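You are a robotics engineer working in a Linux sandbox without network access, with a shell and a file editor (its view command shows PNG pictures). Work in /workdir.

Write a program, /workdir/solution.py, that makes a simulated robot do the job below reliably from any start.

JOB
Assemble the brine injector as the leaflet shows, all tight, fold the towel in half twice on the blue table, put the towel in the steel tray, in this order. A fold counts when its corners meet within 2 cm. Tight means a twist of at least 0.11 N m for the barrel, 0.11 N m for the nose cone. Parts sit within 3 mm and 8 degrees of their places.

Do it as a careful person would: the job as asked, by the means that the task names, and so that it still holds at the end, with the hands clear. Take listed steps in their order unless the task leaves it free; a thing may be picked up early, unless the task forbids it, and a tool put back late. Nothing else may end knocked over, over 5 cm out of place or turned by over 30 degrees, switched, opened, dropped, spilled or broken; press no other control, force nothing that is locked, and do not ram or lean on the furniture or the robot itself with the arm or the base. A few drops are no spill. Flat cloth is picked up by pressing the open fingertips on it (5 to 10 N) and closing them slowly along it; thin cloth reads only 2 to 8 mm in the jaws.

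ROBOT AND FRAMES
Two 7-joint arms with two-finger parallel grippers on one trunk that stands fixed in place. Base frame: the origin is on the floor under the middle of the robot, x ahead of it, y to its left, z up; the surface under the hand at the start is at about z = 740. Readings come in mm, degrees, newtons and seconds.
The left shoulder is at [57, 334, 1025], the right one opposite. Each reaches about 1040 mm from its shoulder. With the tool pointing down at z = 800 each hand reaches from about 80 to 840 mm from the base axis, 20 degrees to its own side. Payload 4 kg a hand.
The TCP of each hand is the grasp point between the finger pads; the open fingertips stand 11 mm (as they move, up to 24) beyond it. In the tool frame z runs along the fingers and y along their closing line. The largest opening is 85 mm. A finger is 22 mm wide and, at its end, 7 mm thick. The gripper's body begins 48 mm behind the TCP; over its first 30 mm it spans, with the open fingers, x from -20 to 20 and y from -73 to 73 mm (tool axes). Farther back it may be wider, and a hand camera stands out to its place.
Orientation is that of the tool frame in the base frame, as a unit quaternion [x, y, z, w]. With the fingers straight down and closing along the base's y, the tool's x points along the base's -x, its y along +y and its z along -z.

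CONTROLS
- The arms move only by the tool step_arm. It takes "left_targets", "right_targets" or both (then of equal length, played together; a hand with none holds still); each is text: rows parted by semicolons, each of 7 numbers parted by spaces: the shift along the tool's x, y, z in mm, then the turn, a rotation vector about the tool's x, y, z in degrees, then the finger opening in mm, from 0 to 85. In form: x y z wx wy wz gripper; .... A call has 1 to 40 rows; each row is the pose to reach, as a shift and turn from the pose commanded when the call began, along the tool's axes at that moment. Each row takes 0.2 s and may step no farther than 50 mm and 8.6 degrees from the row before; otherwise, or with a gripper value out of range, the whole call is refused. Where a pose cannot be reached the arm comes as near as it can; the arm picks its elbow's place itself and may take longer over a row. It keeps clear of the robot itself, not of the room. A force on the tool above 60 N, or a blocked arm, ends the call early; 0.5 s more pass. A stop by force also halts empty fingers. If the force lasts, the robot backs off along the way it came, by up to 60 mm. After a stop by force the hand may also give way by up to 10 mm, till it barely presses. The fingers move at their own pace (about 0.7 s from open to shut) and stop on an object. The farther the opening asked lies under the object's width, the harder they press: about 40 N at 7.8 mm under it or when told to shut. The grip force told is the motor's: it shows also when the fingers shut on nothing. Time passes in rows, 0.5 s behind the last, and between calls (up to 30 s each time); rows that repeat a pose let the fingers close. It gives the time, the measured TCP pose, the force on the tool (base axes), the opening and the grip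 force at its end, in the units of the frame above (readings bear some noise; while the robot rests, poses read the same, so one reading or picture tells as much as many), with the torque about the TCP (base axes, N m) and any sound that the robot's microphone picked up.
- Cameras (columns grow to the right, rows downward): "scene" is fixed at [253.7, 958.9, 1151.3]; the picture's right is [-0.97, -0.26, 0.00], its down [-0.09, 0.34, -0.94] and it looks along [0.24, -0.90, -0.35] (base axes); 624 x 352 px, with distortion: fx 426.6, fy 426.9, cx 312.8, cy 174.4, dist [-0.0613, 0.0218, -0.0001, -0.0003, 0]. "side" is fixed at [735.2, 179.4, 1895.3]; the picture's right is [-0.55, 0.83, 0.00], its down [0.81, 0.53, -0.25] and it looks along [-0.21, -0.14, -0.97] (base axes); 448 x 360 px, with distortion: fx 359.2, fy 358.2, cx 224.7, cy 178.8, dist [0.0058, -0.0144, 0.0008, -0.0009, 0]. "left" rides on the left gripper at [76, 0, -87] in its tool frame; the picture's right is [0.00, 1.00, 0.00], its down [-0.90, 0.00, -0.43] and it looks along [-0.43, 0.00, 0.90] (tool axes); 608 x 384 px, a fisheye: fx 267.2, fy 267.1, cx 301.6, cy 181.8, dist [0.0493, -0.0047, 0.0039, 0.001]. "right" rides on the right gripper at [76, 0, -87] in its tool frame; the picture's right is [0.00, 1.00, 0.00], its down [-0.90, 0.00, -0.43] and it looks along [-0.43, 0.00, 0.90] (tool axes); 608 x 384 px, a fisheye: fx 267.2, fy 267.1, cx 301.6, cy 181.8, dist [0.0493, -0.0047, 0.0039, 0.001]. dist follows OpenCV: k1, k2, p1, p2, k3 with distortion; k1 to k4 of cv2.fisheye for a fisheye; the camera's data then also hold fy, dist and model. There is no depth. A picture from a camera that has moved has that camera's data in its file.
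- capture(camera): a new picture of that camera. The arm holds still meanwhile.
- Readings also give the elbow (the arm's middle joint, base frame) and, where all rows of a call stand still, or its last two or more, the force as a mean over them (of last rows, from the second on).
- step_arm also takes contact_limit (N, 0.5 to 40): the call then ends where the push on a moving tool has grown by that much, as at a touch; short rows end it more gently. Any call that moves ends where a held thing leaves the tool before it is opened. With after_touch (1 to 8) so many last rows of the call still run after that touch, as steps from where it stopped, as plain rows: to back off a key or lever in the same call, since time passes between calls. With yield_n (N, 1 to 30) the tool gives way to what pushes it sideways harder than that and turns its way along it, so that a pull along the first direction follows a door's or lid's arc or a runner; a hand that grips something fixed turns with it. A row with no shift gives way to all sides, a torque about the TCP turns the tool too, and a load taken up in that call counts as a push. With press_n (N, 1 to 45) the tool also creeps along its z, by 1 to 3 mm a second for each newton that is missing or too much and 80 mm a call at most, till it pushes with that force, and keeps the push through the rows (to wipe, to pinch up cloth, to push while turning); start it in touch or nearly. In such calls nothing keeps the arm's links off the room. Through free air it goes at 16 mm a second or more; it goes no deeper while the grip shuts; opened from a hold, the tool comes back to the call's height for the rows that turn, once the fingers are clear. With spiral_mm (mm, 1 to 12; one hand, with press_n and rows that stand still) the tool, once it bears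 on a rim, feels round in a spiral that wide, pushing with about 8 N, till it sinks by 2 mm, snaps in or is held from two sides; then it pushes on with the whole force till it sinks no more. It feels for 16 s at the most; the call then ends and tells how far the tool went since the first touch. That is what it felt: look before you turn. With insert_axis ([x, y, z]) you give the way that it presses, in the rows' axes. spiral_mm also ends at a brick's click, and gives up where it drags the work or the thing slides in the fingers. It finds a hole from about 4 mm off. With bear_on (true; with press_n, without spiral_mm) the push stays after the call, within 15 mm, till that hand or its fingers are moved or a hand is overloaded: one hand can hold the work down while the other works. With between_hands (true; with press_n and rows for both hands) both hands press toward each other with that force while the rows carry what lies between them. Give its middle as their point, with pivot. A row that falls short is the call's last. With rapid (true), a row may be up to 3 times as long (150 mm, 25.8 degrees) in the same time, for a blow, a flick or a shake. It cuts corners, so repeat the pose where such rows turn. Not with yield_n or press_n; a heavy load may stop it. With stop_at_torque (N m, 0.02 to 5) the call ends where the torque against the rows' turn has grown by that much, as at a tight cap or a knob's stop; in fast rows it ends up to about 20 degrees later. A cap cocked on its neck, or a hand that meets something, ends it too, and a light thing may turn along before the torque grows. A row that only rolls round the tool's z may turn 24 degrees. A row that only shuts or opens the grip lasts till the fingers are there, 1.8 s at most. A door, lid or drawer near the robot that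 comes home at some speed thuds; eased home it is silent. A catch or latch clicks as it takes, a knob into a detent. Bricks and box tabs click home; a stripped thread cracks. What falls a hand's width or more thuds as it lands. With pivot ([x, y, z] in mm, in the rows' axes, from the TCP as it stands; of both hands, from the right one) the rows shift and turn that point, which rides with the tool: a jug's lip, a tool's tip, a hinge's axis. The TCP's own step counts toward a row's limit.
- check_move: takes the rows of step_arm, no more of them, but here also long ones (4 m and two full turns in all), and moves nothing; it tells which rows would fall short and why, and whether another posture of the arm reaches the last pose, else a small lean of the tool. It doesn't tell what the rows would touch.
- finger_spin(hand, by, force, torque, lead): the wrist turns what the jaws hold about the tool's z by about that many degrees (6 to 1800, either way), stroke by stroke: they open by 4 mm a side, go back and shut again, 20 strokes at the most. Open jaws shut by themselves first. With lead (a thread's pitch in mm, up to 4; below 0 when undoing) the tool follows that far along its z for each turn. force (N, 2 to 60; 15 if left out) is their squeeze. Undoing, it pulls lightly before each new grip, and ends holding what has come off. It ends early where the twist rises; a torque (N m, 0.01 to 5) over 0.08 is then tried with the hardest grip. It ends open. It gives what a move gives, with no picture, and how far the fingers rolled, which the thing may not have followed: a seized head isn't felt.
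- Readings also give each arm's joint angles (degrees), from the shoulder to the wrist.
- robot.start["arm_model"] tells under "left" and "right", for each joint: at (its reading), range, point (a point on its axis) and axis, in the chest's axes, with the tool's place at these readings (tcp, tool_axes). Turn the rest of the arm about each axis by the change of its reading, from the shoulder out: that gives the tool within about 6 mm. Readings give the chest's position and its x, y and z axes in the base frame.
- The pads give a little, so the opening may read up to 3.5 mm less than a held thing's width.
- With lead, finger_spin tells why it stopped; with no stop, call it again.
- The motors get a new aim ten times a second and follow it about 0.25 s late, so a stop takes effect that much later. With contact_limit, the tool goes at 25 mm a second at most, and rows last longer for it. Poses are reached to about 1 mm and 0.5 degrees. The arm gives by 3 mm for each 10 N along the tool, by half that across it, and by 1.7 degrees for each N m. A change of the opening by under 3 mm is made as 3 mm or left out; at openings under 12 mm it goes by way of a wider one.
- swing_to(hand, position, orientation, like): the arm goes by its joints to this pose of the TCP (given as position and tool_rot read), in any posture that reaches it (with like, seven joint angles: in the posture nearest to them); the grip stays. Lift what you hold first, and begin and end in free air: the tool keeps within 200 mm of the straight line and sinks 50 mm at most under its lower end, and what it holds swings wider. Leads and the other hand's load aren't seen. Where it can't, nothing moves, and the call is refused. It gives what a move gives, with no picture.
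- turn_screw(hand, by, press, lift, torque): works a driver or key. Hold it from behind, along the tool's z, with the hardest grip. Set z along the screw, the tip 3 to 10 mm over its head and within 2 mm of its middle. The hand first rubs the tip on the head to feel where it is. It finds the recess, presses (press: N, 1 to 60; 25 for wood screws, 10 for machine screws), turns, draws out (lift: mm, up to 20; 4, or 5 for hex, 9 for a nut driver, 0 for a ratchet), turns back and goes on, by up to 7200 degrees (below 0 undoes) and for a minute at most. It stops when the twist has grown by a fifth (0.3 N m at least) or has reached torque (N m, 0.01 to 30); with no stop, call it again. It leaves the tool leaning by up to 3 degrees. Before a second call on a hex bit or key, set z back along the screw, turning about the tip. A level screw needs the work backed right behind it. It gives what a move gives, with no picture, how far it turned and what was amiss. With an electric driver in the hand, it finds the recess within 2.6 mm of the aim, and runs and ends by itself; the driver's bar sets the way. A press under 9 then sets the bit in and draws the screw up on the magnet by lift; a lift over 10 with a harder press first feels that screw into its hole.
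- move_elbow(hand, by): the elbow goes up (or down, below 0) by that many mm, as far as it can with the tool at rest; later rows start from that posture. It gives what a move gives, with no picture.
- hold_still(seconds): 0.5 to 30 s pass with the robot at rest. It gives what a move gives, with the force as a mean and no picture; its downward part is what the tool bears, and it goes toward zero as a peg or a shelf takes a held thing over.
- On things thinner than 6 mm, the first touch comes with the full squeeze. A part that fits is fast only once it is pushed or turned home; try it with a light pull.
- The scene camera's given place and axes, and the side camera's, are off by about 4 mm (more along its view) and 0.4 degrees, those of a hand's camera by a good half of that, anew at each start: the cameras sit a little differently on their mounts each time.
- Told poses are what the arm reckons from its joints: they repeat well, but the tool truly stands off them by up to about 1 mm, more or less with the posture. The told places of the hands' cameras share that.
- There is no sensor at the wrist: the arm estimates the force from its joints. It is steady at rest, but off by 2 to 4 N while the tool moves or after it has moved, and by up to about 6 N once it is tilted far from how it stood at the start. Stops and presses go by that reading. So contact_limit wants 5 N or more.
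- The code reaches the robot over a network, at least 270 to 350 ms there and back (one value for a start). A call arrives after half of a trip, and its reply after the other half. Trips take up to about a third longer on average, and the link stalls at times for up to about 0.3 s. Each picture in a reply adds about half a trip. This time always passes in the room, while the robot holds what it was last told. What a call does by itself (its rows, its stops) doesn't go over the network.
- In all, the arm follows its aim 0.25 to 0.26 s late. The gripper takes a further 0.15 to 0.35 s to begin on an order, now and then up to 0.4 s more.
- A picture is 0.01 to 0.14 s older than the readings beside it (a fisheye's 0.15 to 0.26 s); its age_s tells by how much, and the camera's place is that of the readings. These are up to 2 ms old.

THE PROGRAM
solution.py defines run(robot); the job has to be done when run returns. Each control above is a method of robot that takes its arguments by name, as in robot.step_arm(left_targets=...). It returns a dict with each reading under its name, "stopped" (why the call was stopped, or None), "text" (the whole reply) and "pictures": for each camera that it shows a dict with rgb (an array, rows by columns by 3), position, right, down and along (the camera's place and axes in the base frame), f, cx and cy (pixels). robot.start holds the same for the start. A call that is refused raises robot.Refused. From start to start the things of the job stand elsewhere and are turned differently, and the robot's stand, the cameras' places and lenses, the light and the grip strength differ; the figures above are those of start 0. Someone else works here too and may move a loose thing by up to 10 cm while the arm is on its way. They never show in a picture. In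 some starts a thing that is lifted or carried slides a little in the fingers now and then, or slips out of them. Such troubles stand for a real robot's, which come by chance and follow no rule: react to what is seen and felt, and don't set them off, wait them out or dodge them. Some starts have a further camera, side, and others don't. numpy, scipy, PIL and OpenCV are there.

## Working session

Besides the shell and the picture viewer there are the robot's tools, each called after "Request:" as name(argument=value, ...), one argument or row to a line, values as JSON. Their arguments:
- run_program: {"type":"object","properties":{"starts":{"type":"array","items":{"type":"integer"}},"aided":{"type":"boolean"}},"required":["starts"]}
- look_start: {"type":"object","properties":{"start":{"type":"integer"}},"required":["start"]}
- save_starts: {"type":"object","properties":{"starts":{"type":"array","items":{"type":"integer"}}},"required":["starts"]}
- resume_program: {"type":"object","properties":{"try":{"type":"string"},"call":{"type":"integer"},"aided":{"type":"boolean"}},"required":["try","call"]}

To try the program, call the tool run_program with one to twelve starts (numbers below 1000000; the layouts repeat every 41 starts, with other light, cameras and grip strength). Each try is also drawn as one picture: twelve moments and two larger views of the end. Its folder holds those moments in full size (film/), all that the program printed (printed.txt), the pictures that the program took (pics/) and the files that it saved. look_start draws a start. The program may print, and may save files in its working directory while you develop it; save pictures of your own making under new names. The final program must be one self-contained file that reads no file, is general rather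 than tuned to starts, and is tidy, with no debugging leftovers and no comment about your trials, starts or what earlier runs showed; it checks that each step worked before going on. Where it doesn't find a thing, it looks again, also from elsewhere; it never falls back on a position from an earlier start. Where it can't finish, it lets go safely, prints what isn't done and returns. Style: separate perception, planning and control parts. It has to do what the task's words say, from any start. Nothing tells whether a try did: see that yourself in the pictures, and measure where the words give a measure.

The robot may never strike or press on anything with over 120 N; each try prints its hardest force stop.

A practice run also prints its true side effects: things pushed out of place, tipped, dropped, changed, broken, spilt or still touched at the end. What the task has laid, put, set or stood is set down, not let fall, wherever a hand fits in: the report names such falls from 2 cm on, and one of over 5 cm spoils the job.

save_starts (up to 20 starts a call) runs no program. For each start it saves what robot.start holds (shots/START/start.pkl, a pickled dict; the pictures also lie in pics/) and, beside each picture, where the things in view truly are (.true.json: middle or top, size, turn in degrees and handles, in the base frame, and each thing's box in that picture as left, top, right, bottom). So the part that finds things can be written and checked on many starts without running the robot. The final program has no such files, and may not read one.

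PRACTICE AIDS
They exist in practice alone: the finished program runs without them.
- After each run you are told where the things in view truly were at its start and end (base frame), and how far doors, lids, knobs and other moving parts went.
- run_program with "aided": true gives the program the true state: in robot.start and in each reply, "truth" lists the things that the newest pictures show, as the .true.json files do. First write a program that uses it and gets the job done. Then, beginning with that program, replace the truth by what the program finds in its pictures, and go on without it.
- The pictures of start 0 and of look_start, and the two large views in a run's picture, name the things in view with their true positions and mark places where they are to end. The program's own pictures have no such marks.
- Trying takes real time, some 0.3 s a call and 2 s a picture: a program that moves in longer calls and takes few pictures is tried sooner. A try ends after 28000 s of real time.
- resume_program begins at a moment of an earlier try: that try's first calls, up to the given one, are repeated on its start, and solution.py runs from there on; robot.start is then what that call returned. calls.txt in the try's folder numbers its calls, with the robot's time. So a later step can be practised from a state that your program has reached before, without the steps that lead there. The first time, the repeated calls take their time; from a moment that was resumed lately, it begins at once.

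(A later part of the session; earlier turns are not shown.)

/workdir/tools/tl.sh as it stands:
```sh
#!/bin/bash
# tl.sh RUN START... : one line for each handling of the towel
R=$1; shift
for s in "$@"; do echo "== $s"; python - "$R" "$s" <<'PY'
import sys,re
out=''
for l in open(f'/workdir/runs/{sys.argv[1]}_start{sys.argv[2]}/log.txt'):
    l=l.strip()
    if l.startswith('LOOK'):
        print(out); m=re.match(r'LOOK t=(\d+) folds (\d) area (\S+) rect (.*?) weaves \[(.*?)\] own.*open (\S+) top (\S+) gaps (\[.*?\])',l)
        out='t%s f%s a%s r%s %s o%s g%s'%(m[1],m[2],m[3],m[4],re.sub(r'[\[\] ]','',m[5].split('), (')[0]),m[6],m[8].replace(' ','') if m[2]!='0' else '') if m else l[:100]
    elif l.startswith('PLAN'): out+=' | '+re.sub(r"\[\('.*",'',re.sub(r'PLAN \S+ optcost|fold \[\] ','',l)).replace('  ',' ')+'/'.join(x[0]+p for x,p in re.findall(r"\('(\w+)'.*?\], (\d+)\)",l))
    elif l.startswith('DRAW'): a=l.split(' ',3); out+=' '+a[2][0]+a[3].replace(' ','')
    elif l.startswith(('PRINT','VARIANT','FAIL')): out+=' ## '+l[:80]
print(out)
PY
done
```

View /workdir/tmp/a.png

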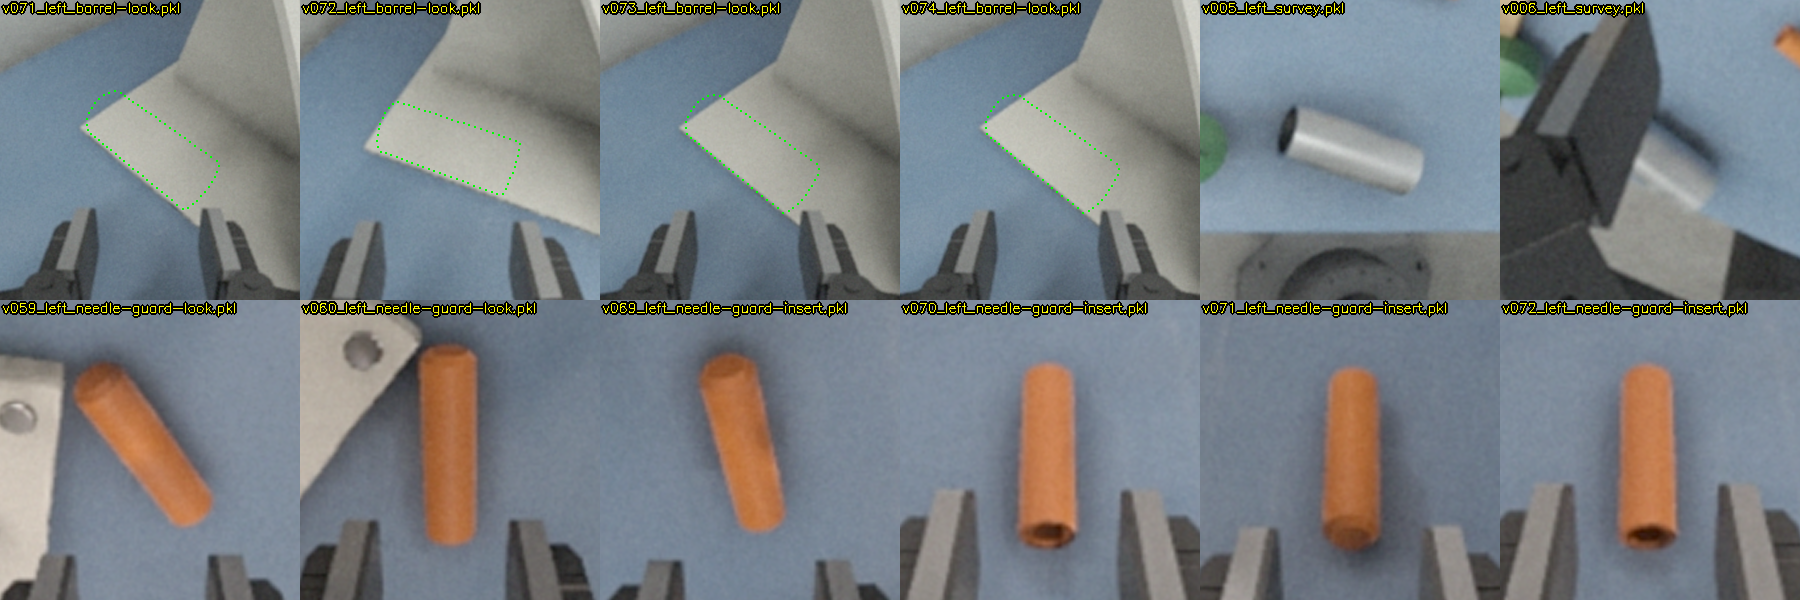

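```bash
cd /workdir && ls -la . exp tools | head -90; wc -l exp/*; ls runs | sed 's/_start.*//' | sort | uniq -c
```

```text
.:
total 224
drwxr-xr-x 12 agent agent   4096 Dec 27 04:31 .
drwxr-xr-x 22 root  root    4096 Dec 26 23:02 ..
drwxr-xr-x  2 agent agent   4096 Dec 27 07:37 __pycache__
drwxr-xr-x  2 agent agent   4096 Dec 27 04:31 bak
drwxr-xr-x  2 agent agent   4096 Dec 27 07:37 exp
drwxr-xr-x  2 agent agent   4096 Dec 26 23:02 pics
drwxr-xr-x 66 agent agent   4096 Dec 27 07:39 runs
drwxr-xr-x 43 agent agent   4096 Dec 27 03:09 shots
-rw-r--r--  1 agent agent 169798 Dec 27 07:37 solution.py
drwxr-xr-x  2 agent agent   4096 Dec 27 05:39 src
drwxr-xr-x  3 agent agent   4096 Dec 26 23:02 start0
drwxr-xr-x  8 agent agent   4096 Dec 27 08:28 tmp
drwxr-xr-x  2 agent agent   4096 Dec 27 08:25 tools

exp:
total 80
drwxr-xr-x  2 agent agent  4096 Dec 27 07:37 .
drwxr-xr-x 12 agent agent  4096 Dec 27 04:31 ..
-rw-r--r--  1 agent agent  2073 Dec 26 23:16 base0.py
-rw-r--r--  1 agent agent  3622 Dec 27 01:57 dbg.py
-rw-r--r--  1 agent agent  1090 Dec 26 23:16 e1.py
-rw-r--r--  1 agent agent  3847 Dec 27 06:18 e10.py
-rw-r--r--  1 agent agent  1071 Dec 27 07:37 e11.py
-rw-r--r--  1 agent agent  2134 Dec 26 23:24 e2.py
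-rw-r--r--  1 agent agent  2486 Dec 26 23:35 e3.py
-rw-r--r--  1 agent agent  3198 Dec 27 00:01 e4.py
-rw-r--r--  1 agent agent 10476 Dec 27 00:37 e5.py
-rw-r--r--  1 agent agent  7767 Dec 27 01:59 e6.py
-rw-r--r--  1 agent agent  3560 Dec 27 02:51 e7.py
-rw-r--r--  1 agent agent  7322 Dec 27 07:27 e8.py
-rw-r--r--  1 agent agent  1256 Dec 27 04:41 e9.py
-rw-r--r--  1 agent agent   807 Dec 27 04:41 which.py

tools:
total 56
drwxr-xr-x  2 agent agent 4096 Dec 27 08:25 .
drwxr-xr-x 12 agent agent 4096 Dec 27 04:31 ..
-rwxr-xr-x  1 agent agent  177 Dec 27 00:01 build.sh
-rw-r--r--  1 agent agent 6726 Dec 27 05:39 common.py
-rw-r--r--  1 agent agent 3818 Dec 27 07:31 fake.py
-rwxr-xr-x  1 agent agent  582 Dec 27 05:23 ls.sh
-rwxr-xr-x  1 agent agent  449 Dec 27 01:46 lv.sh
-rw-r--r--  1 agent agent  879 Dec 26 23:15 mont.py
-rw-r--r--  1 agent agent  665 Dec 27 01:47 moves.py
-rwxr-xr-x  1 agent agent  163 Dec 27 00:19 par.sh
-rw-r--r--  1 agent agent  525 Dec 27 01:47 times.py
-rwxr-xr-x  1 agent agent  969 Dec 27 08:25 tl.sh
-rw-r--r--  1 agent agent  602 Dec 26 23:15 truth.py
   49 exp/base0.py
   60 exp/dbg.py
   24 exp/e1.py
   57 exp/e10.py
   22 exp/e11.py
   45 exp/e2.py
   45 exp/e3.py
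   49 exp/e4.py
  164 exp/e5.py
  106 exp/e6.py
   46 exp/e7.py
   82 exp/e8.py
   30 exp/e9.py
    2 exp/which.py
  781 total
      1 002
      4 003
      1 004
     12 005
      3 006
      6 007
     12 010
     12 011
      1 012
     12 013
```

```bash
cd /workdir && tools/tl.sh 013 2 7 8 12 4| cut -c1-230
```

```text
== 2
 ## VARIANT (80, 10, 20, 80, 10, 20, 80)
t26 f0 a0.30 r215 174 0.62 (1,1,1,0.0,0.2,0.0,0.0) o0.27 g |  32.9 span 0 drop 405 lean 0 front -28 way -60 r14 T[2.3] T[2.3] T[2.3]
t62 f0 a0.45 r298 150 0.53 (12,5,3,0.2,0.0,0.6,0.1) o0.43 g |  37.2 span 0 drop 405 lean 0 front -46 way -60 r14 T[2.9] T[2.9] T[2.9]
t102 f0 a0.42 r338 128 0.66 (3,3,1,0.1,0.0,0.3,0.0) o0.41 g |  35.9 span 0 drop 405 lean 0 front -54 way -60 r14 F[0.0]
t126 f0 a0.43 r326 128 0.70 (2,2,1,0.0,0.0,0.2,0.0 o0.41 g |  32.9 span 0 drop 405 lean 0 front -60 way -60 r14 T[2.0] T[2.0] T[2.0]
t162 f0 a0.76 r308 280 0.79 (40,7,7,0.0,1.0,0.3,0.9) o0.77 g |  24.6 span 263 drop 249 lean 0 front -99 way 0 r14/l0 T[2.3,2.3] T[2.3,2.3] T[2.9,2.3]
t204 f0 a0.91 r354 269 0.95 (40,8,5,0.2,0.8,1.0,0.0) o0.86 g |  8.1 fold [350. 145.] span 304 drop 124 lean 0 front 1 way 0 r0/l0 T[2.3,2.3] T[2.3,2.3] T[2.3,2.3]
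t235 f1 a0.52 r361 148 0.99 (24,8,3,0.5,0.5,1.0,1.0) o0.49 g[4,24,336,337,354,355] |  0.0 fold [145. 175.] span 100 drop 135 lean 0 front -91 way -90 l14/r0 ## PRINT At the towel: the arms are in each other's way
t248 f1 a0.52 r361 148 0.99 (24,8,3,0.5,0.5,1.0,1.0) o0.49 g[4,24,336,337,354,355] |  1.9 fold [145. 175.] span 100 drop 135 lean 0 front -91 way -90 l14/r0 ## PRINT At the towel: the arms are in each other's way
t261 f1 a0.52 r361 148 0.99 (24,8,3,0.5,0.5,1.0,1.0) o0.49 g[4,24,336,337,354,355] |  1.3 fold [145. 175.] span 100 drop 135 lean 0 front -91 way -90 l14/r0 ## PRINT At the towel: the arms are in each other's way
t273 f1 a0.52 r361 148 0.99 (24,8,3,0.5,0.5,1.0,1.0) o0.49 g[4,24,336,337,354,355] |  3.0 fold [145. 175.] span 100 drop 135 lean 0 front 89 way 90 r0/l26 ## PRINT At the towel: the arms are in each other's way
t286 f1 a0.52 r361 148 0.99 (24,8,3,0.5,0.5,1.0,1.0) o0.49 g[4,24,336,337,354,355] |  1.8 fold [145. 175.] span 100 drop 135 lean 0 front 89 way 60 r0/l26 ## PRINT At the towel: the arms are in each other's way
t298 f1 a0.52 r361 147 0.99 (24,8,3,0.5,0.5,1.0,1.0) o0.49 g[4,24,336,337,354,355] |  0.6 fold [145. 175.] span 100 drop 135 lean 0 front 89 way 90 r0/l26 ## PRINT At the towel: the arms are in each other's way
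t309 f1 a0.52 r361 148 0.99 (24,8,3,0.5,0.5,1.0,1.0) o0.49 g[4,24,336,337,354,355] |  0.5 fold [145. 175.] span 100 drop 135 lean 0 front 89 way 90 r0/l26 T[7.2,4.8] T[7.2,4.8] T[7.5,4.8]
t363 f2 a0.27 r185 149 1.00 (9,3,3,0.5,0.0,0.2,0.4) o0.25 g[6,25,25,28,41,44] |  3.1 span 0 drop 103 lean 0 front 89 way 167 r0 T[11.6] T[8.1] T[8.1]
t401 f2 a0.18 r146 138 0.92 (6,2,3,0.0,0.0,0.0,0.0) o0.2 g[6,14,31,33,35,39] |  41.9 span 0 drop 405 lean 0 front 117 way 90 r0 T[2.3] T[2.3] T[2.3]
t435 f0 a0.39 r322 137 0.60 (5,2,4,0.0,0.0,0.0,0.0) o0.37 g |  47.5 span 0 drop 405 lean 0 front -143 way -60 r14 T[9.6] T[10.0] T[10.0]
t471 f0 a0.46 r258 145 0.47 (14,4,6,0.0,0.9,0.3,0.0 o0.48 g |  30.5 span 210 drop 307 lean 30 front -165 way -90 l14/r14 T[2.0,2.3] T[1.6,2.0] T[1.6,2.0]
t517 f0 a0.87 r314 289 0.95 (43,7,7,0.9,0.1,0.1,0.4) o0.83 g |  8.7 fold [290. 175.] span 245 drop 154 lean 0 front 94 way 90 r0/l0 T[2.3,2.3] T[2.3,2.3] ## PRINT time up
== 7
 ## VARIANT (85, 14, 20, 80, 10, -15, 80)
t31 f0 a0.33 r206 178 0.74  o0.31 g |  37.1 span 0 drop 405 lean 0 front -47 way -60 l14 T[2.2] T[2.2] T[2.2]
t72 f0 a0.65 r316 187 0.72 (26,7,5,0.0,0.8,0.9,0.0) o0.63 g |  24.3 span 263 drop 249 lean 0 front -86 way 0 r14/l0 F[1.9,0.0]
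t104 f0 a0.64 r305 194 0.75 (24,7,5,0.0,0.6,0.9,0.1) o0.64 g |  24.6 span 263 drop 249 lean 0 front -84 way 0 r14/l0 T[3.0,2.2] T[3.0,2.2] T[3.0,2.2]
t140 f0 a0.89 r355 266 0.92 (39,8,5,0.1,0.6,0.9,0.0) o0.83 g |  22.9 span 263 drop 249 lean 0 front -2 way 0 r0/l0 T[2.2,2.2] T[2.2,2.2] T[2.2,2.2]
t185 f0 a0.89 r355 266 0.92 (41,8,6,0.1,0.8,0.8,0.4) o0.84 g |  26.1 span 225 drop 262 lean 0 front 2 way 0 r0/l0 T[2.2,2.2] T[2.2,2.2] T[2.2,2.2]
t246 f0 a0.88 r350 270 0.89 (36,8,6,0.9,0.0,0.8,0.0) o0.84 g |  24.3 span 210 drop 307 lean 0 front -89 way 0 r14/l0 T[2.2,2.2] T[2.2,1.9] T[2.2,2.2]
t295 f0 a0.84 r331 259 1.00 (41,8,6,0.8,0.2,0.9,0.8) o0.78 g |  22.9 span 210 drop 307 lean 0 front -1 way 0 r0/l0 T[2.2,1.9] T[2.2,1.9] T[2.2,2.2]
t334 f0 a0.85 r328 272 0.92 (37,8,6,0.8,0.2,0.9,0.0) o0.81 g |  23.4 span 210 drop 307 lean 0 front -1 way 0 r0/l0 T[3.0,1.5] T[3.0,1.5] T[3.0,1.5]
t371 f0 a0.83 r329 261 0.97 (39,8,6,0.1,0.4,0.7,1.0) o0.78 g |  21.7 span 302 drop 243 lean 0 front 94 way 0 r0/l0 T[2.2,3.0] T[2.2,3.0] T[2.2,3.0]
t411 f0 a0.81 r324 258 0.99 (42,7,6,0.0,0.9,0.9,0.9) o0.75 g |  23.2 span 263 drop 249 lean 0 front 2 way 0 r0/l0 T[8.9,2.2] T[8.9,2.2] T[8.9,2.2]
t443 f0 a0.72 r324 226 0.96 (30,8,5,0.2,0.8,0.0,0.2) o0.68 g |  30.1 span 302 drop 171 lean 0 front 0 way 0 r0/l0 T[4.1,2.2] T[4.1,2.2] T[4.4,2.2]
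t483 f0 a0.49 r335 156 0.98 (23,8,3,0.4,0.2,0.1,0.9) o0.46 g |  25.8 span 263 drop 249 lean 30 front 178 way 180 l0/r0 F[0.0,8.5]
t514 f0 a0.47 r327 153 0.94 (23,8,3,0.2,0.4,0.0,0.8) o0.45 g |  26.8 span 263 drop 249 lean 30 front 177 way 180 l0/r0 T[3.0,11.1] T[3.0,10.4] T[3.0,10.7] ## PRINT time up
== 8
 ## VARIANT (60, 10, 20, 56, 10, 20, 80)
t32 f0 a0.32 r206 182 0.77 (2,1,2,0.0,0.0,0.2,0.0 o0.3 g |  27.4 span 0 drop 405 lean 30 front -42 way -60 r14 T[2.5] T[2.5] T[2.5]
t67 f0 a0.63 r330 160 0.51 (28,7,5,0.0,0.8,0.9,0.0) o0.61 g |  21.3 span 263 drop 249 lean 0 front -81 way 0 r0/l0 T[2.5,2.5] T[2.0,2.5] T[2.5,2.5]
t106 f0 a0.92 r354 267 1.00 (40,8,5,0.6,0.4,1.0,0.0) o0.9 g |  8.0 fold [350. 145.] span 304 drop 124 lean 0 front 0 way 0 r0/l0 T[2.5,2.5] T[2.5,2.5] T[2.5,2.5]
t144 f1 a0.49 r345 147 0.88 (23,8,3,0.5,0.2,0.9,1.0) o0.48 g[3,64,351,352,354,355] |  0.0 fold [145. 175.] span 100 drop 145 lean 0 front -90 way -90 l26/r0 T[3.6,10.4] T[3.6,10.4] T[3.6,10.4]
t196 f2 a0.28 r195 151 1.00 (12,4,3,0.2,0.4,0.6,0.6) o0.28 g[16,21,36,64,68,70] |  1.7 span 0 drop 137 lean 0 front -85 way 17 r0 T[6.7] T[6.4] T[5.9]
t242 f2 a0.24 r177 151 0.98 (9,3,3,0.0,0.0,0.0,0.0) o0.26 g[13,54,63,64,71,73]
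== 12
 ## VARIANT (80, 7, 0, 80, 7, 0, 80)
t27 f0 a0.27 r199 167 0.65  o0.25 g |  29.2 span 0 drop 405 lean 30 front -36 way 90 r14 T[2.9] T[2.9] T[2.9]
t71 f0 a0.47 r331 172 0.52 (11,4,4,0.0,0.0,0.0,0.1 o0.45 g |  36.8 span 0 drop 405 lean 0 front 50 way 90 r0 T[4.0] T[4.0] T[4.0]
t113 f0 a0.39 r310 111 0.43 (2,2,1,0.0,0.0,0.0,0.0 o0.36 g |  38.9 span 0 drop 405 lean 0 front 55 way 90 r0 T[3.2] T[3.2] T[3.2]
t148 f0 a0.44 r324 158 0.71 (11,6,2,0.1,0.0,0.2,0.0) o0.4 g |  33.8 span 0 drop 405 lean 0 front 99 way 90 r0 T[2.9] T[2.9] T[2.9]
t191 f0 a0.46 r328 137 0.75 (13,7,3,0.0,0.2,0.6,0.2 o0.44 g |  26.4 span 186 drop 318 lean 0 front 19 way 0 r0/l0 T[2.9,4.5] T[2.9,4.5] T[3.2,4.0]
t244 f0 a0.38 r316 132 0.78 (7,6,2,0.0,0.1,0.7,0.0 o0.36 g |  24.9 span 186 drop 318 lean 0 front -13 way 0 r0/l0 T[1.9,2.4] T[1.9,2.4] T[1.9,2.4]
t283 f0 a0.79 r315 258 0.94 (31,7,6,0.2,0.8,0.8,0.0) o0.75 g |  19.7 span 263 drop 249 lean 0 front -4 way 0 r0/l0 T[2.4,2.4] T[2.4,2.4] T[2.4,2.4]
t318 f0 a0.83 r341 256 0.72 (39,8,6,0.8,0.8,1.0,0.0) o0.8 g |  5.9 fold [350. 145.] span 304 drop 124 lean 0 front 0 way 0 r0/l0 T[2.4,2.4] T[2.4,2.4] T[2.4,2.4]
t353 f1 a0.52 r358 151 0.93 (23,8,3,0.4,0.4,0.9,1.0) o0.49 g[13,13,344,347,355,358] |  0.3 fold [145. 175.] span 100 drop 135 lean 0 front -90 way -90 l26/r0 T[3.5,3.5] T[3.5,3.5] T[3.5,3.5]
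t401 f2 a0.27 r183 154 1.00 (9,3,3,0.0,0.5,0.4,0.3) o0.25 g[11,14,22,25,25,27] |  2.6 span 0 drop 101 lean 0 front -89 way 2 r0 T[6.7] T[5.1] T[5.1]
t444 f2 a0.20 r154 149 0.92 (8,3,3,0.0,0.0,0.0,0.0) o0.21 g[10,14,14,18,18,23] |  38.4 span 0 drop 405 lean 55 front 151 way 120 r0
t454 f0 a0.19 r150 145 0.94 (8,3,3,0.0,0.0,0.0,0.0) o0.21 g |  36.9 span 0 drop 405 lean 0 front 138 way 90 r0 T[6.1] T[5.6] T[5.6]
t489 f0 a0.34 r207 152 0.59 (5,4,2,0.1,0.2,0.2,0.1 o0.3 g |  31.9 span 0 drop 405 lean 30 front -6 way 90 r0 T[1.6] T[1.9] T[1.9]
t535 f0 a0.43 r313 133 0.47 (14,7,5,0.2,0.0,0.3,0.0) o0.42 g |  43.6 span 102 drop 284 lean 0 front -130 way -90 l14/r0 ## PRINT time up
== 4
 ## VARIANT (80, 10, 20, 80, 10, 0, 80)
t34 f0 a0.26 r167 158 0.42 (1,1,1,0.1,0.0,0.0,0.0) o0.25 g |  28.3 span 0 drop 405 lean 0 front -51 way -60 r14 T[2.3] T[2.3] T[2.3]
t69 f0 a0.65 r319 274 0.50 (30,6,7,1.0,0.0,0.8,0.2) o0.63 g |  22.8 span 245 drop 303 lean 0 front -31 way 0 r0/l0 T[2.3,2.3] T[2.3,2.3] T[2.3,2.3]
t107 f0 a0.93 r326 297 0.93 (43,7,7,0.0,0.0,0.8,0.8) o0.89 g |  23.5 span 263 drop 249 lean 0 front -92 way 0 r0/l14 T[2.3,4.9] T[2.3,4.9] T[2.3,5.3]
t156 f0 a0.84 r327 268 0.95 (37,7,6,0.0,0.9,0.9,0.0) o0.81 g |  22.0 span 263 drop 249 lean 0 front -0 way 0 r0/l0 T[2.3,1.9] T[2.3,1.9] T[2.3,1.9]
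t191 f0 a0.91 r359 268 0.91 (40,8,6,0.8,0.9,1.0,0.0) o0.89 g |  18.1 span 302 drop 243 lean 0 front 1 way 0 r0/l0 T[2.3,2.3] T[2.3,2.3] T[2.3,2.3]
t225 f0 a0.92 r359 269 0.93 (43,8,6,0.9,0.4,1.0,0.0) o0.9 g |  18.1 span 302 drop 243 lean 0 front -0 way 0 r0/l0 T[2.3,2.3] T[2.3,2.3] T[2.3,2.3]
t265 f0 a0.92 r358 269 0.94 (40,8,5,0.8,0.6,1.0,0.0) o0.89 g |  18.1 span 302 drop 243 lean 0 front -0 way 0 r0/l0 T[2.3,2.3] T[2.3,2.3] T[2.3,2.3]
t305 f0 a0.92 r358 268 0.94 (41,8,6,0.9,0.4,1.0,0.0) o0.89 g |  18.8 span 302 drop 243 lean 0 front 0 way 0 r0/l0 T[2.3,2.3] T[2.3,2.3] T[2.3,2.3]
t339 f0 a0.93 r359 268 0.94 (41,8,6,0.9,0.6,1.0,0.0) o0.9 g |  19.4 span 302 drop 243 lean 30 front 1 way 0 r0/l0 T[2.3,2.3] T[2.3,2.3] T[2.3,2.3]
t385 f0 a0.92 r358 269 0.93 (41,8,6,0.9,0.4,1.0,0.0) o0.9 g |  18.4 span 302 drop 243 lean 0 front -0 way 0 r0/l0 T[2.3,2.3] T[2.3,2.3] T[2.3,2.3]
t418 f0 a0.93 r359 269 0.94 (39,8,6,0.9,0.4,1.0,0.0) o0.91 g |  18.9 span 302 drop 243 lean 0 front 1 way 0 r0/l0 T[2.3,2.3] T[2.3,2.3] T[2.3,2.3]
t456 f0 a0.92 r358 268 0.94 (40,8,6,0.4,0.9,1.0,0.1) o0.89 g |  18.9 span 302 drop 243 lean 0 front 2 way 0 r0/l0 T[2.3,2.3] T[2.3,2.3] T[2.3,2.3]
t488 f0 a0.93 r359 269 0.94 (40,8,5,0.8,0.6,1.0,0.0) o0.88 g |  18.7 span 302 drop 243 lean 0 front -0 way 0 r0/l0 T[2.3,2.3] T[2.3,2.3] T[2.3,2.3]
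t537 f0 a0.92 r357 268 0.93 (42,8,6,0.9,0.4,1.0,0.0) o0.89 g |  19.1 span 302 drop 243 lean 30 front 0 way 0 r0/l0 ## PRINT time up
```

```bash
cd /workdir; cat exp/e10.py; cat tmp/tv4.py
```

```text
class TimeUp(BaseException): pass
def cap_time(rig, limit):
    old = Rig.call
    def call(self, *a, **k):
        if self.reply['t'] > limit: raise TimeUp()
        return old(self, *a, **k)
    Rig.call = call
def pinch_test(work, edge, outward, name, mode, opening, press, lean=0, sweep=1.0, gap=8):
    global SWEEP, SWING
    rig = work.rig; SWEEP = sweep; SWING = 0
    nip = Nip(edge - ((1 + sweep) * opening / 2 - gap) * outward, outward, lean, True) if mode == 'x' else Nip(edge - gap * outward, np.cross(Z, outward))
    option, courses = plan_handling(Planner([rig.right], rig.things), [Handling([[nip], [nip.moved(60 * Z)], [nip.moved(10 * Z)]], 0)], opening)
    log('TEST', name, mode, opening, press, lean, sweep, gap, edge, courses and round(angle_between(courses[0].poses[1].R[:, 2], -Z)))
    if not courses: return
    c = courses[0]; stops = list(zip(c.way, c.joints))
    rig.lead(c.arm, stops[:1], opening, rig.aside(rig.left, edge), stops, stay=True)
    work.pinch(courses, opening, press); w = c.arm.width
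    work.draw(courses, slice(2, 3), 12); tag('test-' + name); rig.look(c.arm); rig.robot.capture(camera='scene')
    log('RESULT', name, mode, opening, press, lean, sweep, gap, 'width %.1f %.1f' % (w, c.arm.width), *safe(tw))
    work.draw(courses, slice(3, 4), 12); rig.play({c.arm: [(c.arm.aim, width) for width in (16, 32)]}); rig.line(c.arm, c.arm.pose @ Pose(-55 * Z), step=20)
TESTS = [('x', 40, 7, 8, 1), ('a', 40, 20, 0, 1, 22), ('x', 50, 7, 4, 1), ('a', 75, 10, 0, 1, 22), ('x', 40, 7, 16, 1), ('x', 70, 7, 4, 0), ('a', 22, 12, 0, 1, 22), ('x', 50, 12, 0, 1),
         ('x', 30, 7, 12, 2), ('a', 40, 32, 0, 1, 22), ('x', 40, 7, 28, 1), ('a', 40, 10, 0, 1, 3), ('x', 28, 7, 10, 1), ('a', 40, 4, 0, 1, 22)]
def tests_after_fold(first):
    def second(floor, outline, spine):
        work = WORK[0]; edge, out, depth = edge_of(outline, spine); L = outline.rectangle()[1]; side = np.cross(Z, out); mid = edge - depth / 2 * out
        spots = [('corner1', edge - depth * out + (L / 2 - 30) * side, -out), ('corner2', edge - depth * out - (L / 2 - 30) * side, -out), ('middle', edge - depth * out, -out),
                 ('end1', mid + L / 2 * side + 25 * out, side), ('end2', mid - L / 2 * side + 25 * out, -side), ('spine', edge, out)]
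        for i, (name, point, outward) in enumerate(spots):
            try: pinch_test(work, point, outward, name, *(TESTS[(first + i) % len(TESTS)] if name != 'spine' else [('x', 40, 7, 8, 1), ('a', 40, 10, 0, 1, 12)][first % 2]))
            except Trouble as e: log('TEST TROUBLE', e); work.rig.let_go()
        work.inspect(); raise TimeUp()
    globals()['second_folds'] = second
WORK = []
def run(robot):
    global HANG, LAST_LEAN, LAST_HEIGHT, UNFLIPPED, SCOOP_LEAN, SCOOP
    rig, scout = begin(robot); s = which_start(); log('START', s, time.time())
    if s == 40: return print(time.time())
    wrap_method(TowelWork, 'run', lambda w: WORK.append(w))
    tests, direct = {2: 0, 5: 5, 7: 10, 12: 1}, {16: (8, 40), 19: (14, 40), 4: (4, 40), 8: (8, 50)}
    try:
        if s in tests or s in direct:
            HANG = True; cap_time(rig, 430)
            if s in (5, 19): LAST_LEAN = -15
            if s in (7, 4): LAST_HEIGHT = 22
            if s in (12, 8): UNFLIPPED = -8
            if s in tests: tests_after_fold(tests[s])
            else:
                SCOOP_LEAN, opening = direct[s]; SCOOP = opening - 8; TowelWork.PINCHES.update({1: (opening, 7), 2: (opening, 7)})
            guarded(rig, lambda: towel_only(rig, scout))
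        else:
            cap_time(rig, 1000)
            if s == 1:
                old = Assembly.press
                Assembly.press = lambda self, clicks: None if self.hand.load else old(self, clicks)
            guarded(rig, lambda: assembly_only(rig, scout))
    except TimeUp:
        log('TIMEUP'); print('time up')
import sys; sys.path.insert(0,'tools')
from common import *
ims=[]; size=int(os.environ.get('S',390)); cols=int(os.environ.get('C',4)); half=int(os.environ.get('H',215))
for a in sys.argv[1:]:
    run,s,n=a.split(':'); fs=files(int(run),int(s),'inspect*')
    for f in [fs[int(i)] for i in n.split(',')]:
        v=loadv(f); t=v.truth['towel']; c=np.array(t['centre']); k=size/(2*half)
        im=np.ascontiguousarray(gam(rectify(v,vec(c[0]+half,c[1]+half,742),-Y,-X,2*half,2*half,k),0.9)[:size,:size,::-1])
        q=lambda p:(int((c[1]+half-p[1])*k),int((c[0]+half-p[0])*k))
        for i,p in enumerate(t['own_corners']):
            pp=v.on_level(v.project(np.array(p,float)),742); cv2.circle(im,q(pp),4,(0,0,0),1); cv2.putText(im,'%s%d'%('ABCD'[i],p[2]-740),(q(pp)[0]+5,q(pp)[1]-4),0,0.45,(0,0,0))
        ims.append(label(im,'%s:%s %s'%(run,s,os.path.basename(f)[:4])))
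sheet(ims,cols)
```

```bash
cd /workdir && rm -f tmp/a.png && S=440 C=4 H=200 python tmp/tv4.py 13:4:1,2,4,5 13:12:7,8,9,10
```

```text
(no output)
```

View /workdir/tmp/a.png

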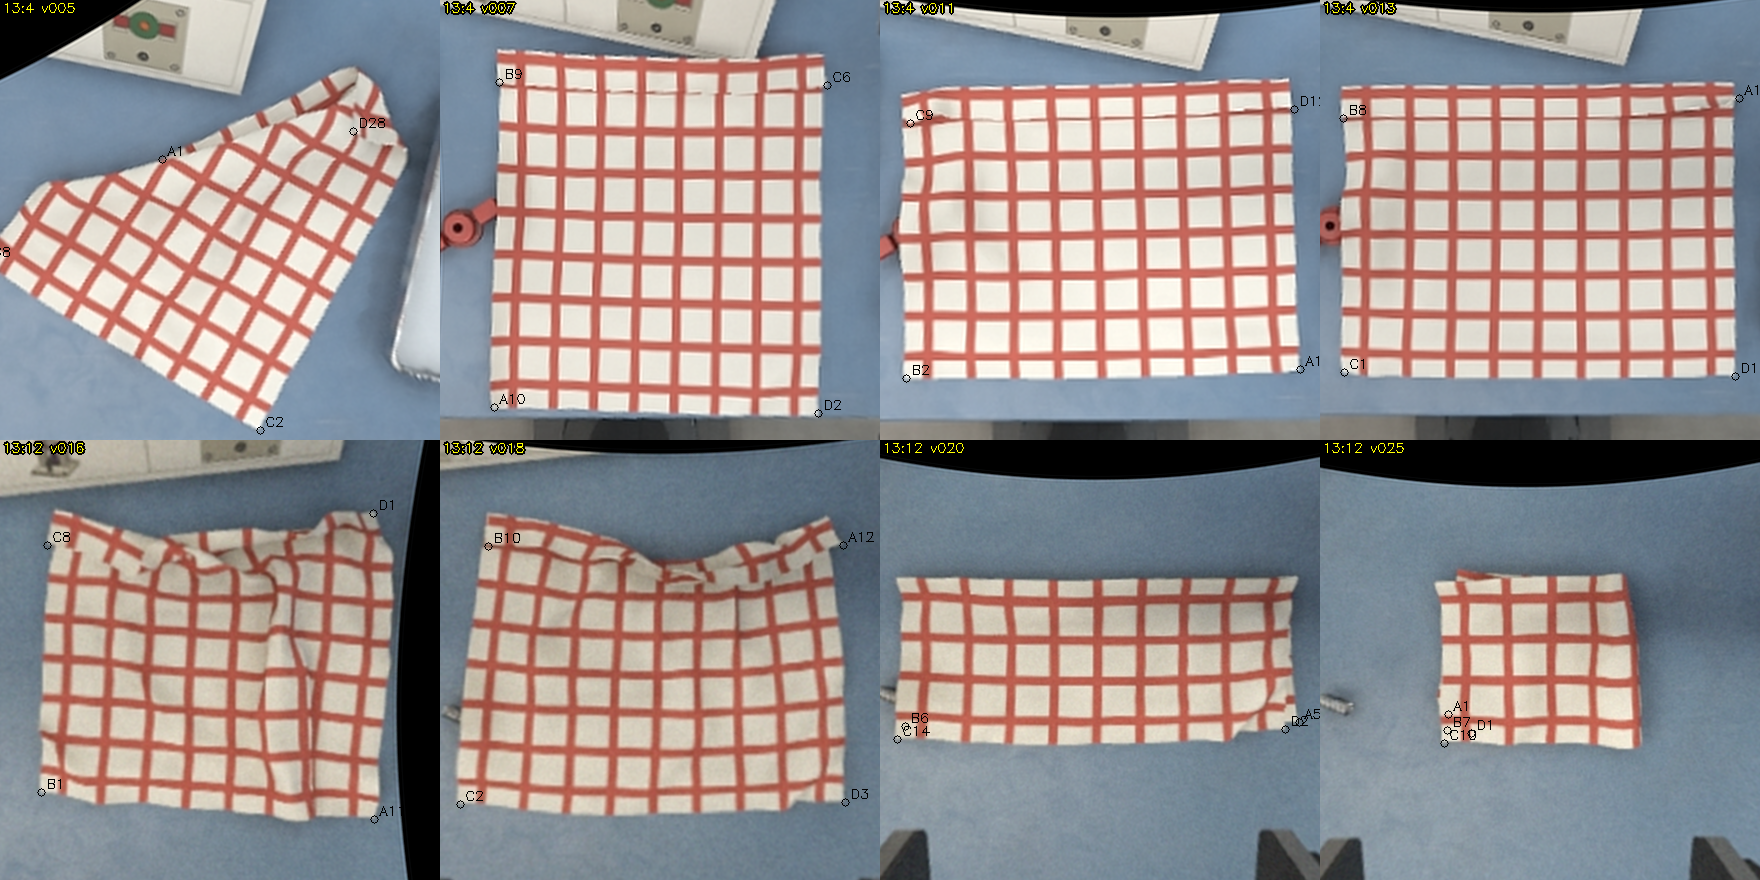

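```bash
cd /workdir && for s in 2 8 12; do echo == $s; grep -E "^(HANG|PLAN|LOOK)" runs/013_start$s/log.txt | grep -B2 -A1 HANG | sed -E 's/weaves.* own/own/; s/ gaps.*//' | cut -c1-250; done; ls runs/013_start8/pics | head -50
```

```text
== 2
LOOK t=204 folds 0 area 0.91 rect 354 269 0.95 own [[601, 48, 4], [580, -271, 29], [376, -301, 20], [366, 46, 1]] open 0.86 top 29.0
PLAN 0.1s optcost 8.1 fold [350. 145.] span 304 drop 124 lean 0 front 1 way 0 [('right', 1.1, [519.0, -277.0, 764.0], 0), ('left', 0.3, [513.0, 26.0, 764.0], 0)]
HANG own [[372, 76, 28], [380, -273, 29], [357, -278, 25], [367, 65, 31]] open 0.11 top 173.0
LOOK t=235 folds 1 area 0.52 rect 361 148 0.99 own [[450, 74, 2], [407, -278, 1], [403, -278, 2], [432, 58, 1]] open 0.49 top 17.0
--
LOOK t=309 folds 1 area 0.52 rect 361 148 0.99 own [[450, 74, 2], [407, -278, 1], [403, -278, 2], [432, 58, 1]] open 0.49 top 17.0
PLAN 0.6s optcost 0.5 fold [145. 175.] span 100 drop 135 lean 0 front 89 way 90 [('right', 0.5, [526.0, -103.0, 764.0], 0), ('left', 3.5, [414.0, -101.0, 767.0], 26)]
HANG own [[448, -245, 33], [418, -264, 38], [429, -264, 37], [438, -232, 55]] open 0.09 top 210.0
HANG own [[454, -157, 14], [416, -176, 5], [419, -179, 10], [427, -154, 6]] open 0.21 top 47.0
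LOOK t=363 folds 2 area 0.27 rect 185 149 1.00 own [[454, -158, 13], [415, -177, 5], [419, -179, 9], [427, -155, 4]] open 0.25 top 28.0
PLAN 0.1s optcost 3.1 fold [] span 0 drop 103 lean 0 front 89 way 167 [('right', 3.3, [487.0, -55.0, 764.0], 0)]
HANG own [[608, -483, 70], [634, -504, 64], [646, -506, 76], [602, -492, 65]] open 0.07 top 195.0
HANG own [[563, -466, 14], [564, -501, 25], [558, -502, 29], [556, -477, 7]] open 0.18 top 48.0
LOOK t=401 folds 2 area 0.18 rect 146 138 0.92 own [[566, -467, 13], [568, -501, 24], [563, -503, 28], [558, -477, 7]] open 0.2 top 42.0
--
LOOK t=517 folds 0 area 0.87 rect 314 289 0.95 own [[370, -9, 12], [371, -255, 15], [643, -265, 12], [607, 16, 18]] open 0.83 top 19.0
PLAN 0.5s optcost 8.7 fold [290. 175.] span 245 drop 154 lean 0 front 94 way 90 [('right', 1.6, [611.0, -152.0, 764.0], 0), ('left', 0.4, [365.0, -170.0, 764.0], 0)]
HANG own [[370, -207, 29], [353, -220, 28], [635, -221, 29], [622, -194, 32]] open 0.09 top 204.0
== 8
LOOK t=106 folds 0 area 0.92 rect 354 267 1.00 own [[663, 85, 2], [661, -263, 13], [423, -266, 1], [428, 88, 1]] open 0.9 top 13.0
PLAN 0.1s optcost 8.0 fold [350. 145.] span 304 drop 124 lean 0 front 0 way 0 [('right', 0.9, [576.0, -240.0, 764.0], 0), ('left', 0.3, [576.0, 65.0, 764.0], 0)]
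HANG own [[415, 108, 27], [418, -246, 29], [401, -245, 25], [411, 105, 27]] open 0.13 top 173.0
LOOK t=144 folds 1 area 0.49 rect 345 147 0.88 own [[459, 103, 15], [515, -245, 1], [451, -248, 1], [459, 106, 17]] open 0.48 top 20.0
PLAN 0.3s optcost 0.0 fold [145. 175.] span 100 drop 145 lean 0 front -90 way -90 [('left', 3.1, [468.0, -75.0, 767.0], 26), ('right', 0.2, [580.0, -75.0, 764.0], 0)]
HANG own [[460, 79, 18], [483, 84, 34], [443, 29, 51], [454, 70, 32]] open 0.08 top 204.0
HANG own [[442, 31, 1], [504, 11, 4], [436, -5, 1], [436, 16, 3]] open 0.25 top 32.0
LOOK t=196 folds 2 area 0.28 rect 195 151 1.00 own [[442, 31, 1], [504, 12, 4], [436, -5, 1], [436, 16, 3]] open 0.28 top 26.0
PLAN 0.1s optcost 1.7 fold [] span 0 drop 137 lean 0 front -85 way 17 [('right', 1.9, [526.0, -116.0, 764.0], 0)]
HANG own [[422, -516, 73], [408, -450, 78], [437, -509, 73], [422, -521, 90]] open 0.08 top 223.0
HANG own [[469, -508, 5], [459, -439, 14], [514, -469, 5], [481, -508, 13]] open 0.23 top 43.0
LOOK t=242 folds 2 area 0.24 rect 177 151 0.98 own [[466, -509, 5], [457, -439, 14], [514, -468, 5], [478, -509, 11]] open 0.26 top 32.0
== 12
LOOK t=318 folds 0 area 0.83 rect 341 256 0.72 own [[548, -305, 12], [547, 11, 10], [315, 39, 2], [317, -310, 3]] open 0.8 top 40.0
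PLAN 0.3s optcost 5.9 fold [350. 145.] span 304 drop 124 lean 0 front 0 way 0 [('right', 1.3, [461.0, -282.0, 764.0], 0), ('left', 0.5, [459.0, 7.0, 764.0], 0)]
HANG own [[327, -323, 29], [320, 26, 26], [305, 30, 26], [310, -317, 41]] open 0.11 top 173.0
LOOK t=353 folds 1 area 0.52 rect 358 151 0.93 own [[372, -326, 5], [368, 29, 6], [358, 32, 14], [365, -315, 2]] open 0.49 top 20.0
PLAN 0.2s optcost 0.3 fold [145. 175.] span 100 drop 135 lean 0 front -90 way -90 [('left', 2.5, [366.0, -143.0, 767.0], 26), ('right', 0.4, [478.0, -142.0, 764.0], 0)]
HANG own [[395, -1, 10], [385, 4, 33], [376, 12, 31], [378, -13, 36]] open 0.07 top 202.0
HANG own [[388, -63, 1], [374, -63, 7], [363, -61, 11], [370, -83, 1]] open 0.21 top 43.0
LOOK t=401 folds 2 area 0.27 rect 183 154 1.00 own [[385, -62, 1], [372, -62, 7], [361, -60, 10], [368, -83, 1]] open 0.25 top 44.0
PLAN 0.1s optcost 2.6 fold [] span 0 drop 101 lean 0 front -89 way 2 [('right', 1.1, [436.0, -186.0, 764.0], 0)]
HANG own [[403, -555, 54], [391, -556, 69], [381, -566, 69], [409, -562, 71]] open 0.08 top 206.0
HANG own [[425, -558, 5], [436, -560, 14], [433, -570, 16], [447, -566, 6]] open 0.18 top 64.0
LOOK t=444 folds 2 area 0.20 rect 154 149 0.92 own [[422, -559, 5], [433, -561, 14], [430, -571, 17], [444, -567, 6]] open 0.21 top 51.0
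000_left.json
000_left.png
000_right.json
000_right.png
000_scene.json
000_scene.png
000_side.json
000_side.png
008_left.json
008_left.png
009_right.json
009_right.png
013_right.json
013_right.png
017_right.json
017_right.png
031_right.json
031_right.png
035_left.json
035_left.png
049_right.json
049_right.png
053_left.json
053_left.png
059_scene.json
059_scene.png
066_right.json
066_right.png
075_right.json
075_right.png
081_scene.json
081_scene.png
082_left.json
082_left.png
084_scene.json
084_scene.png
085_left.json
085_left.png
090_right.json
090_right.png
094_right.json
094_right.png
097_right.json
097_right.png
103_scene.json
103_scene.png
104_right.json
104_right.png
106_scene.json
106_scene.png
```

```bash
cd /workdir && rm -f tmp/a.png && S=440 C=4 H=200 python tmp/tv4.py 13:2:5,6,13,14 13:8:2,3,4,5
```

```text
(no output)
```

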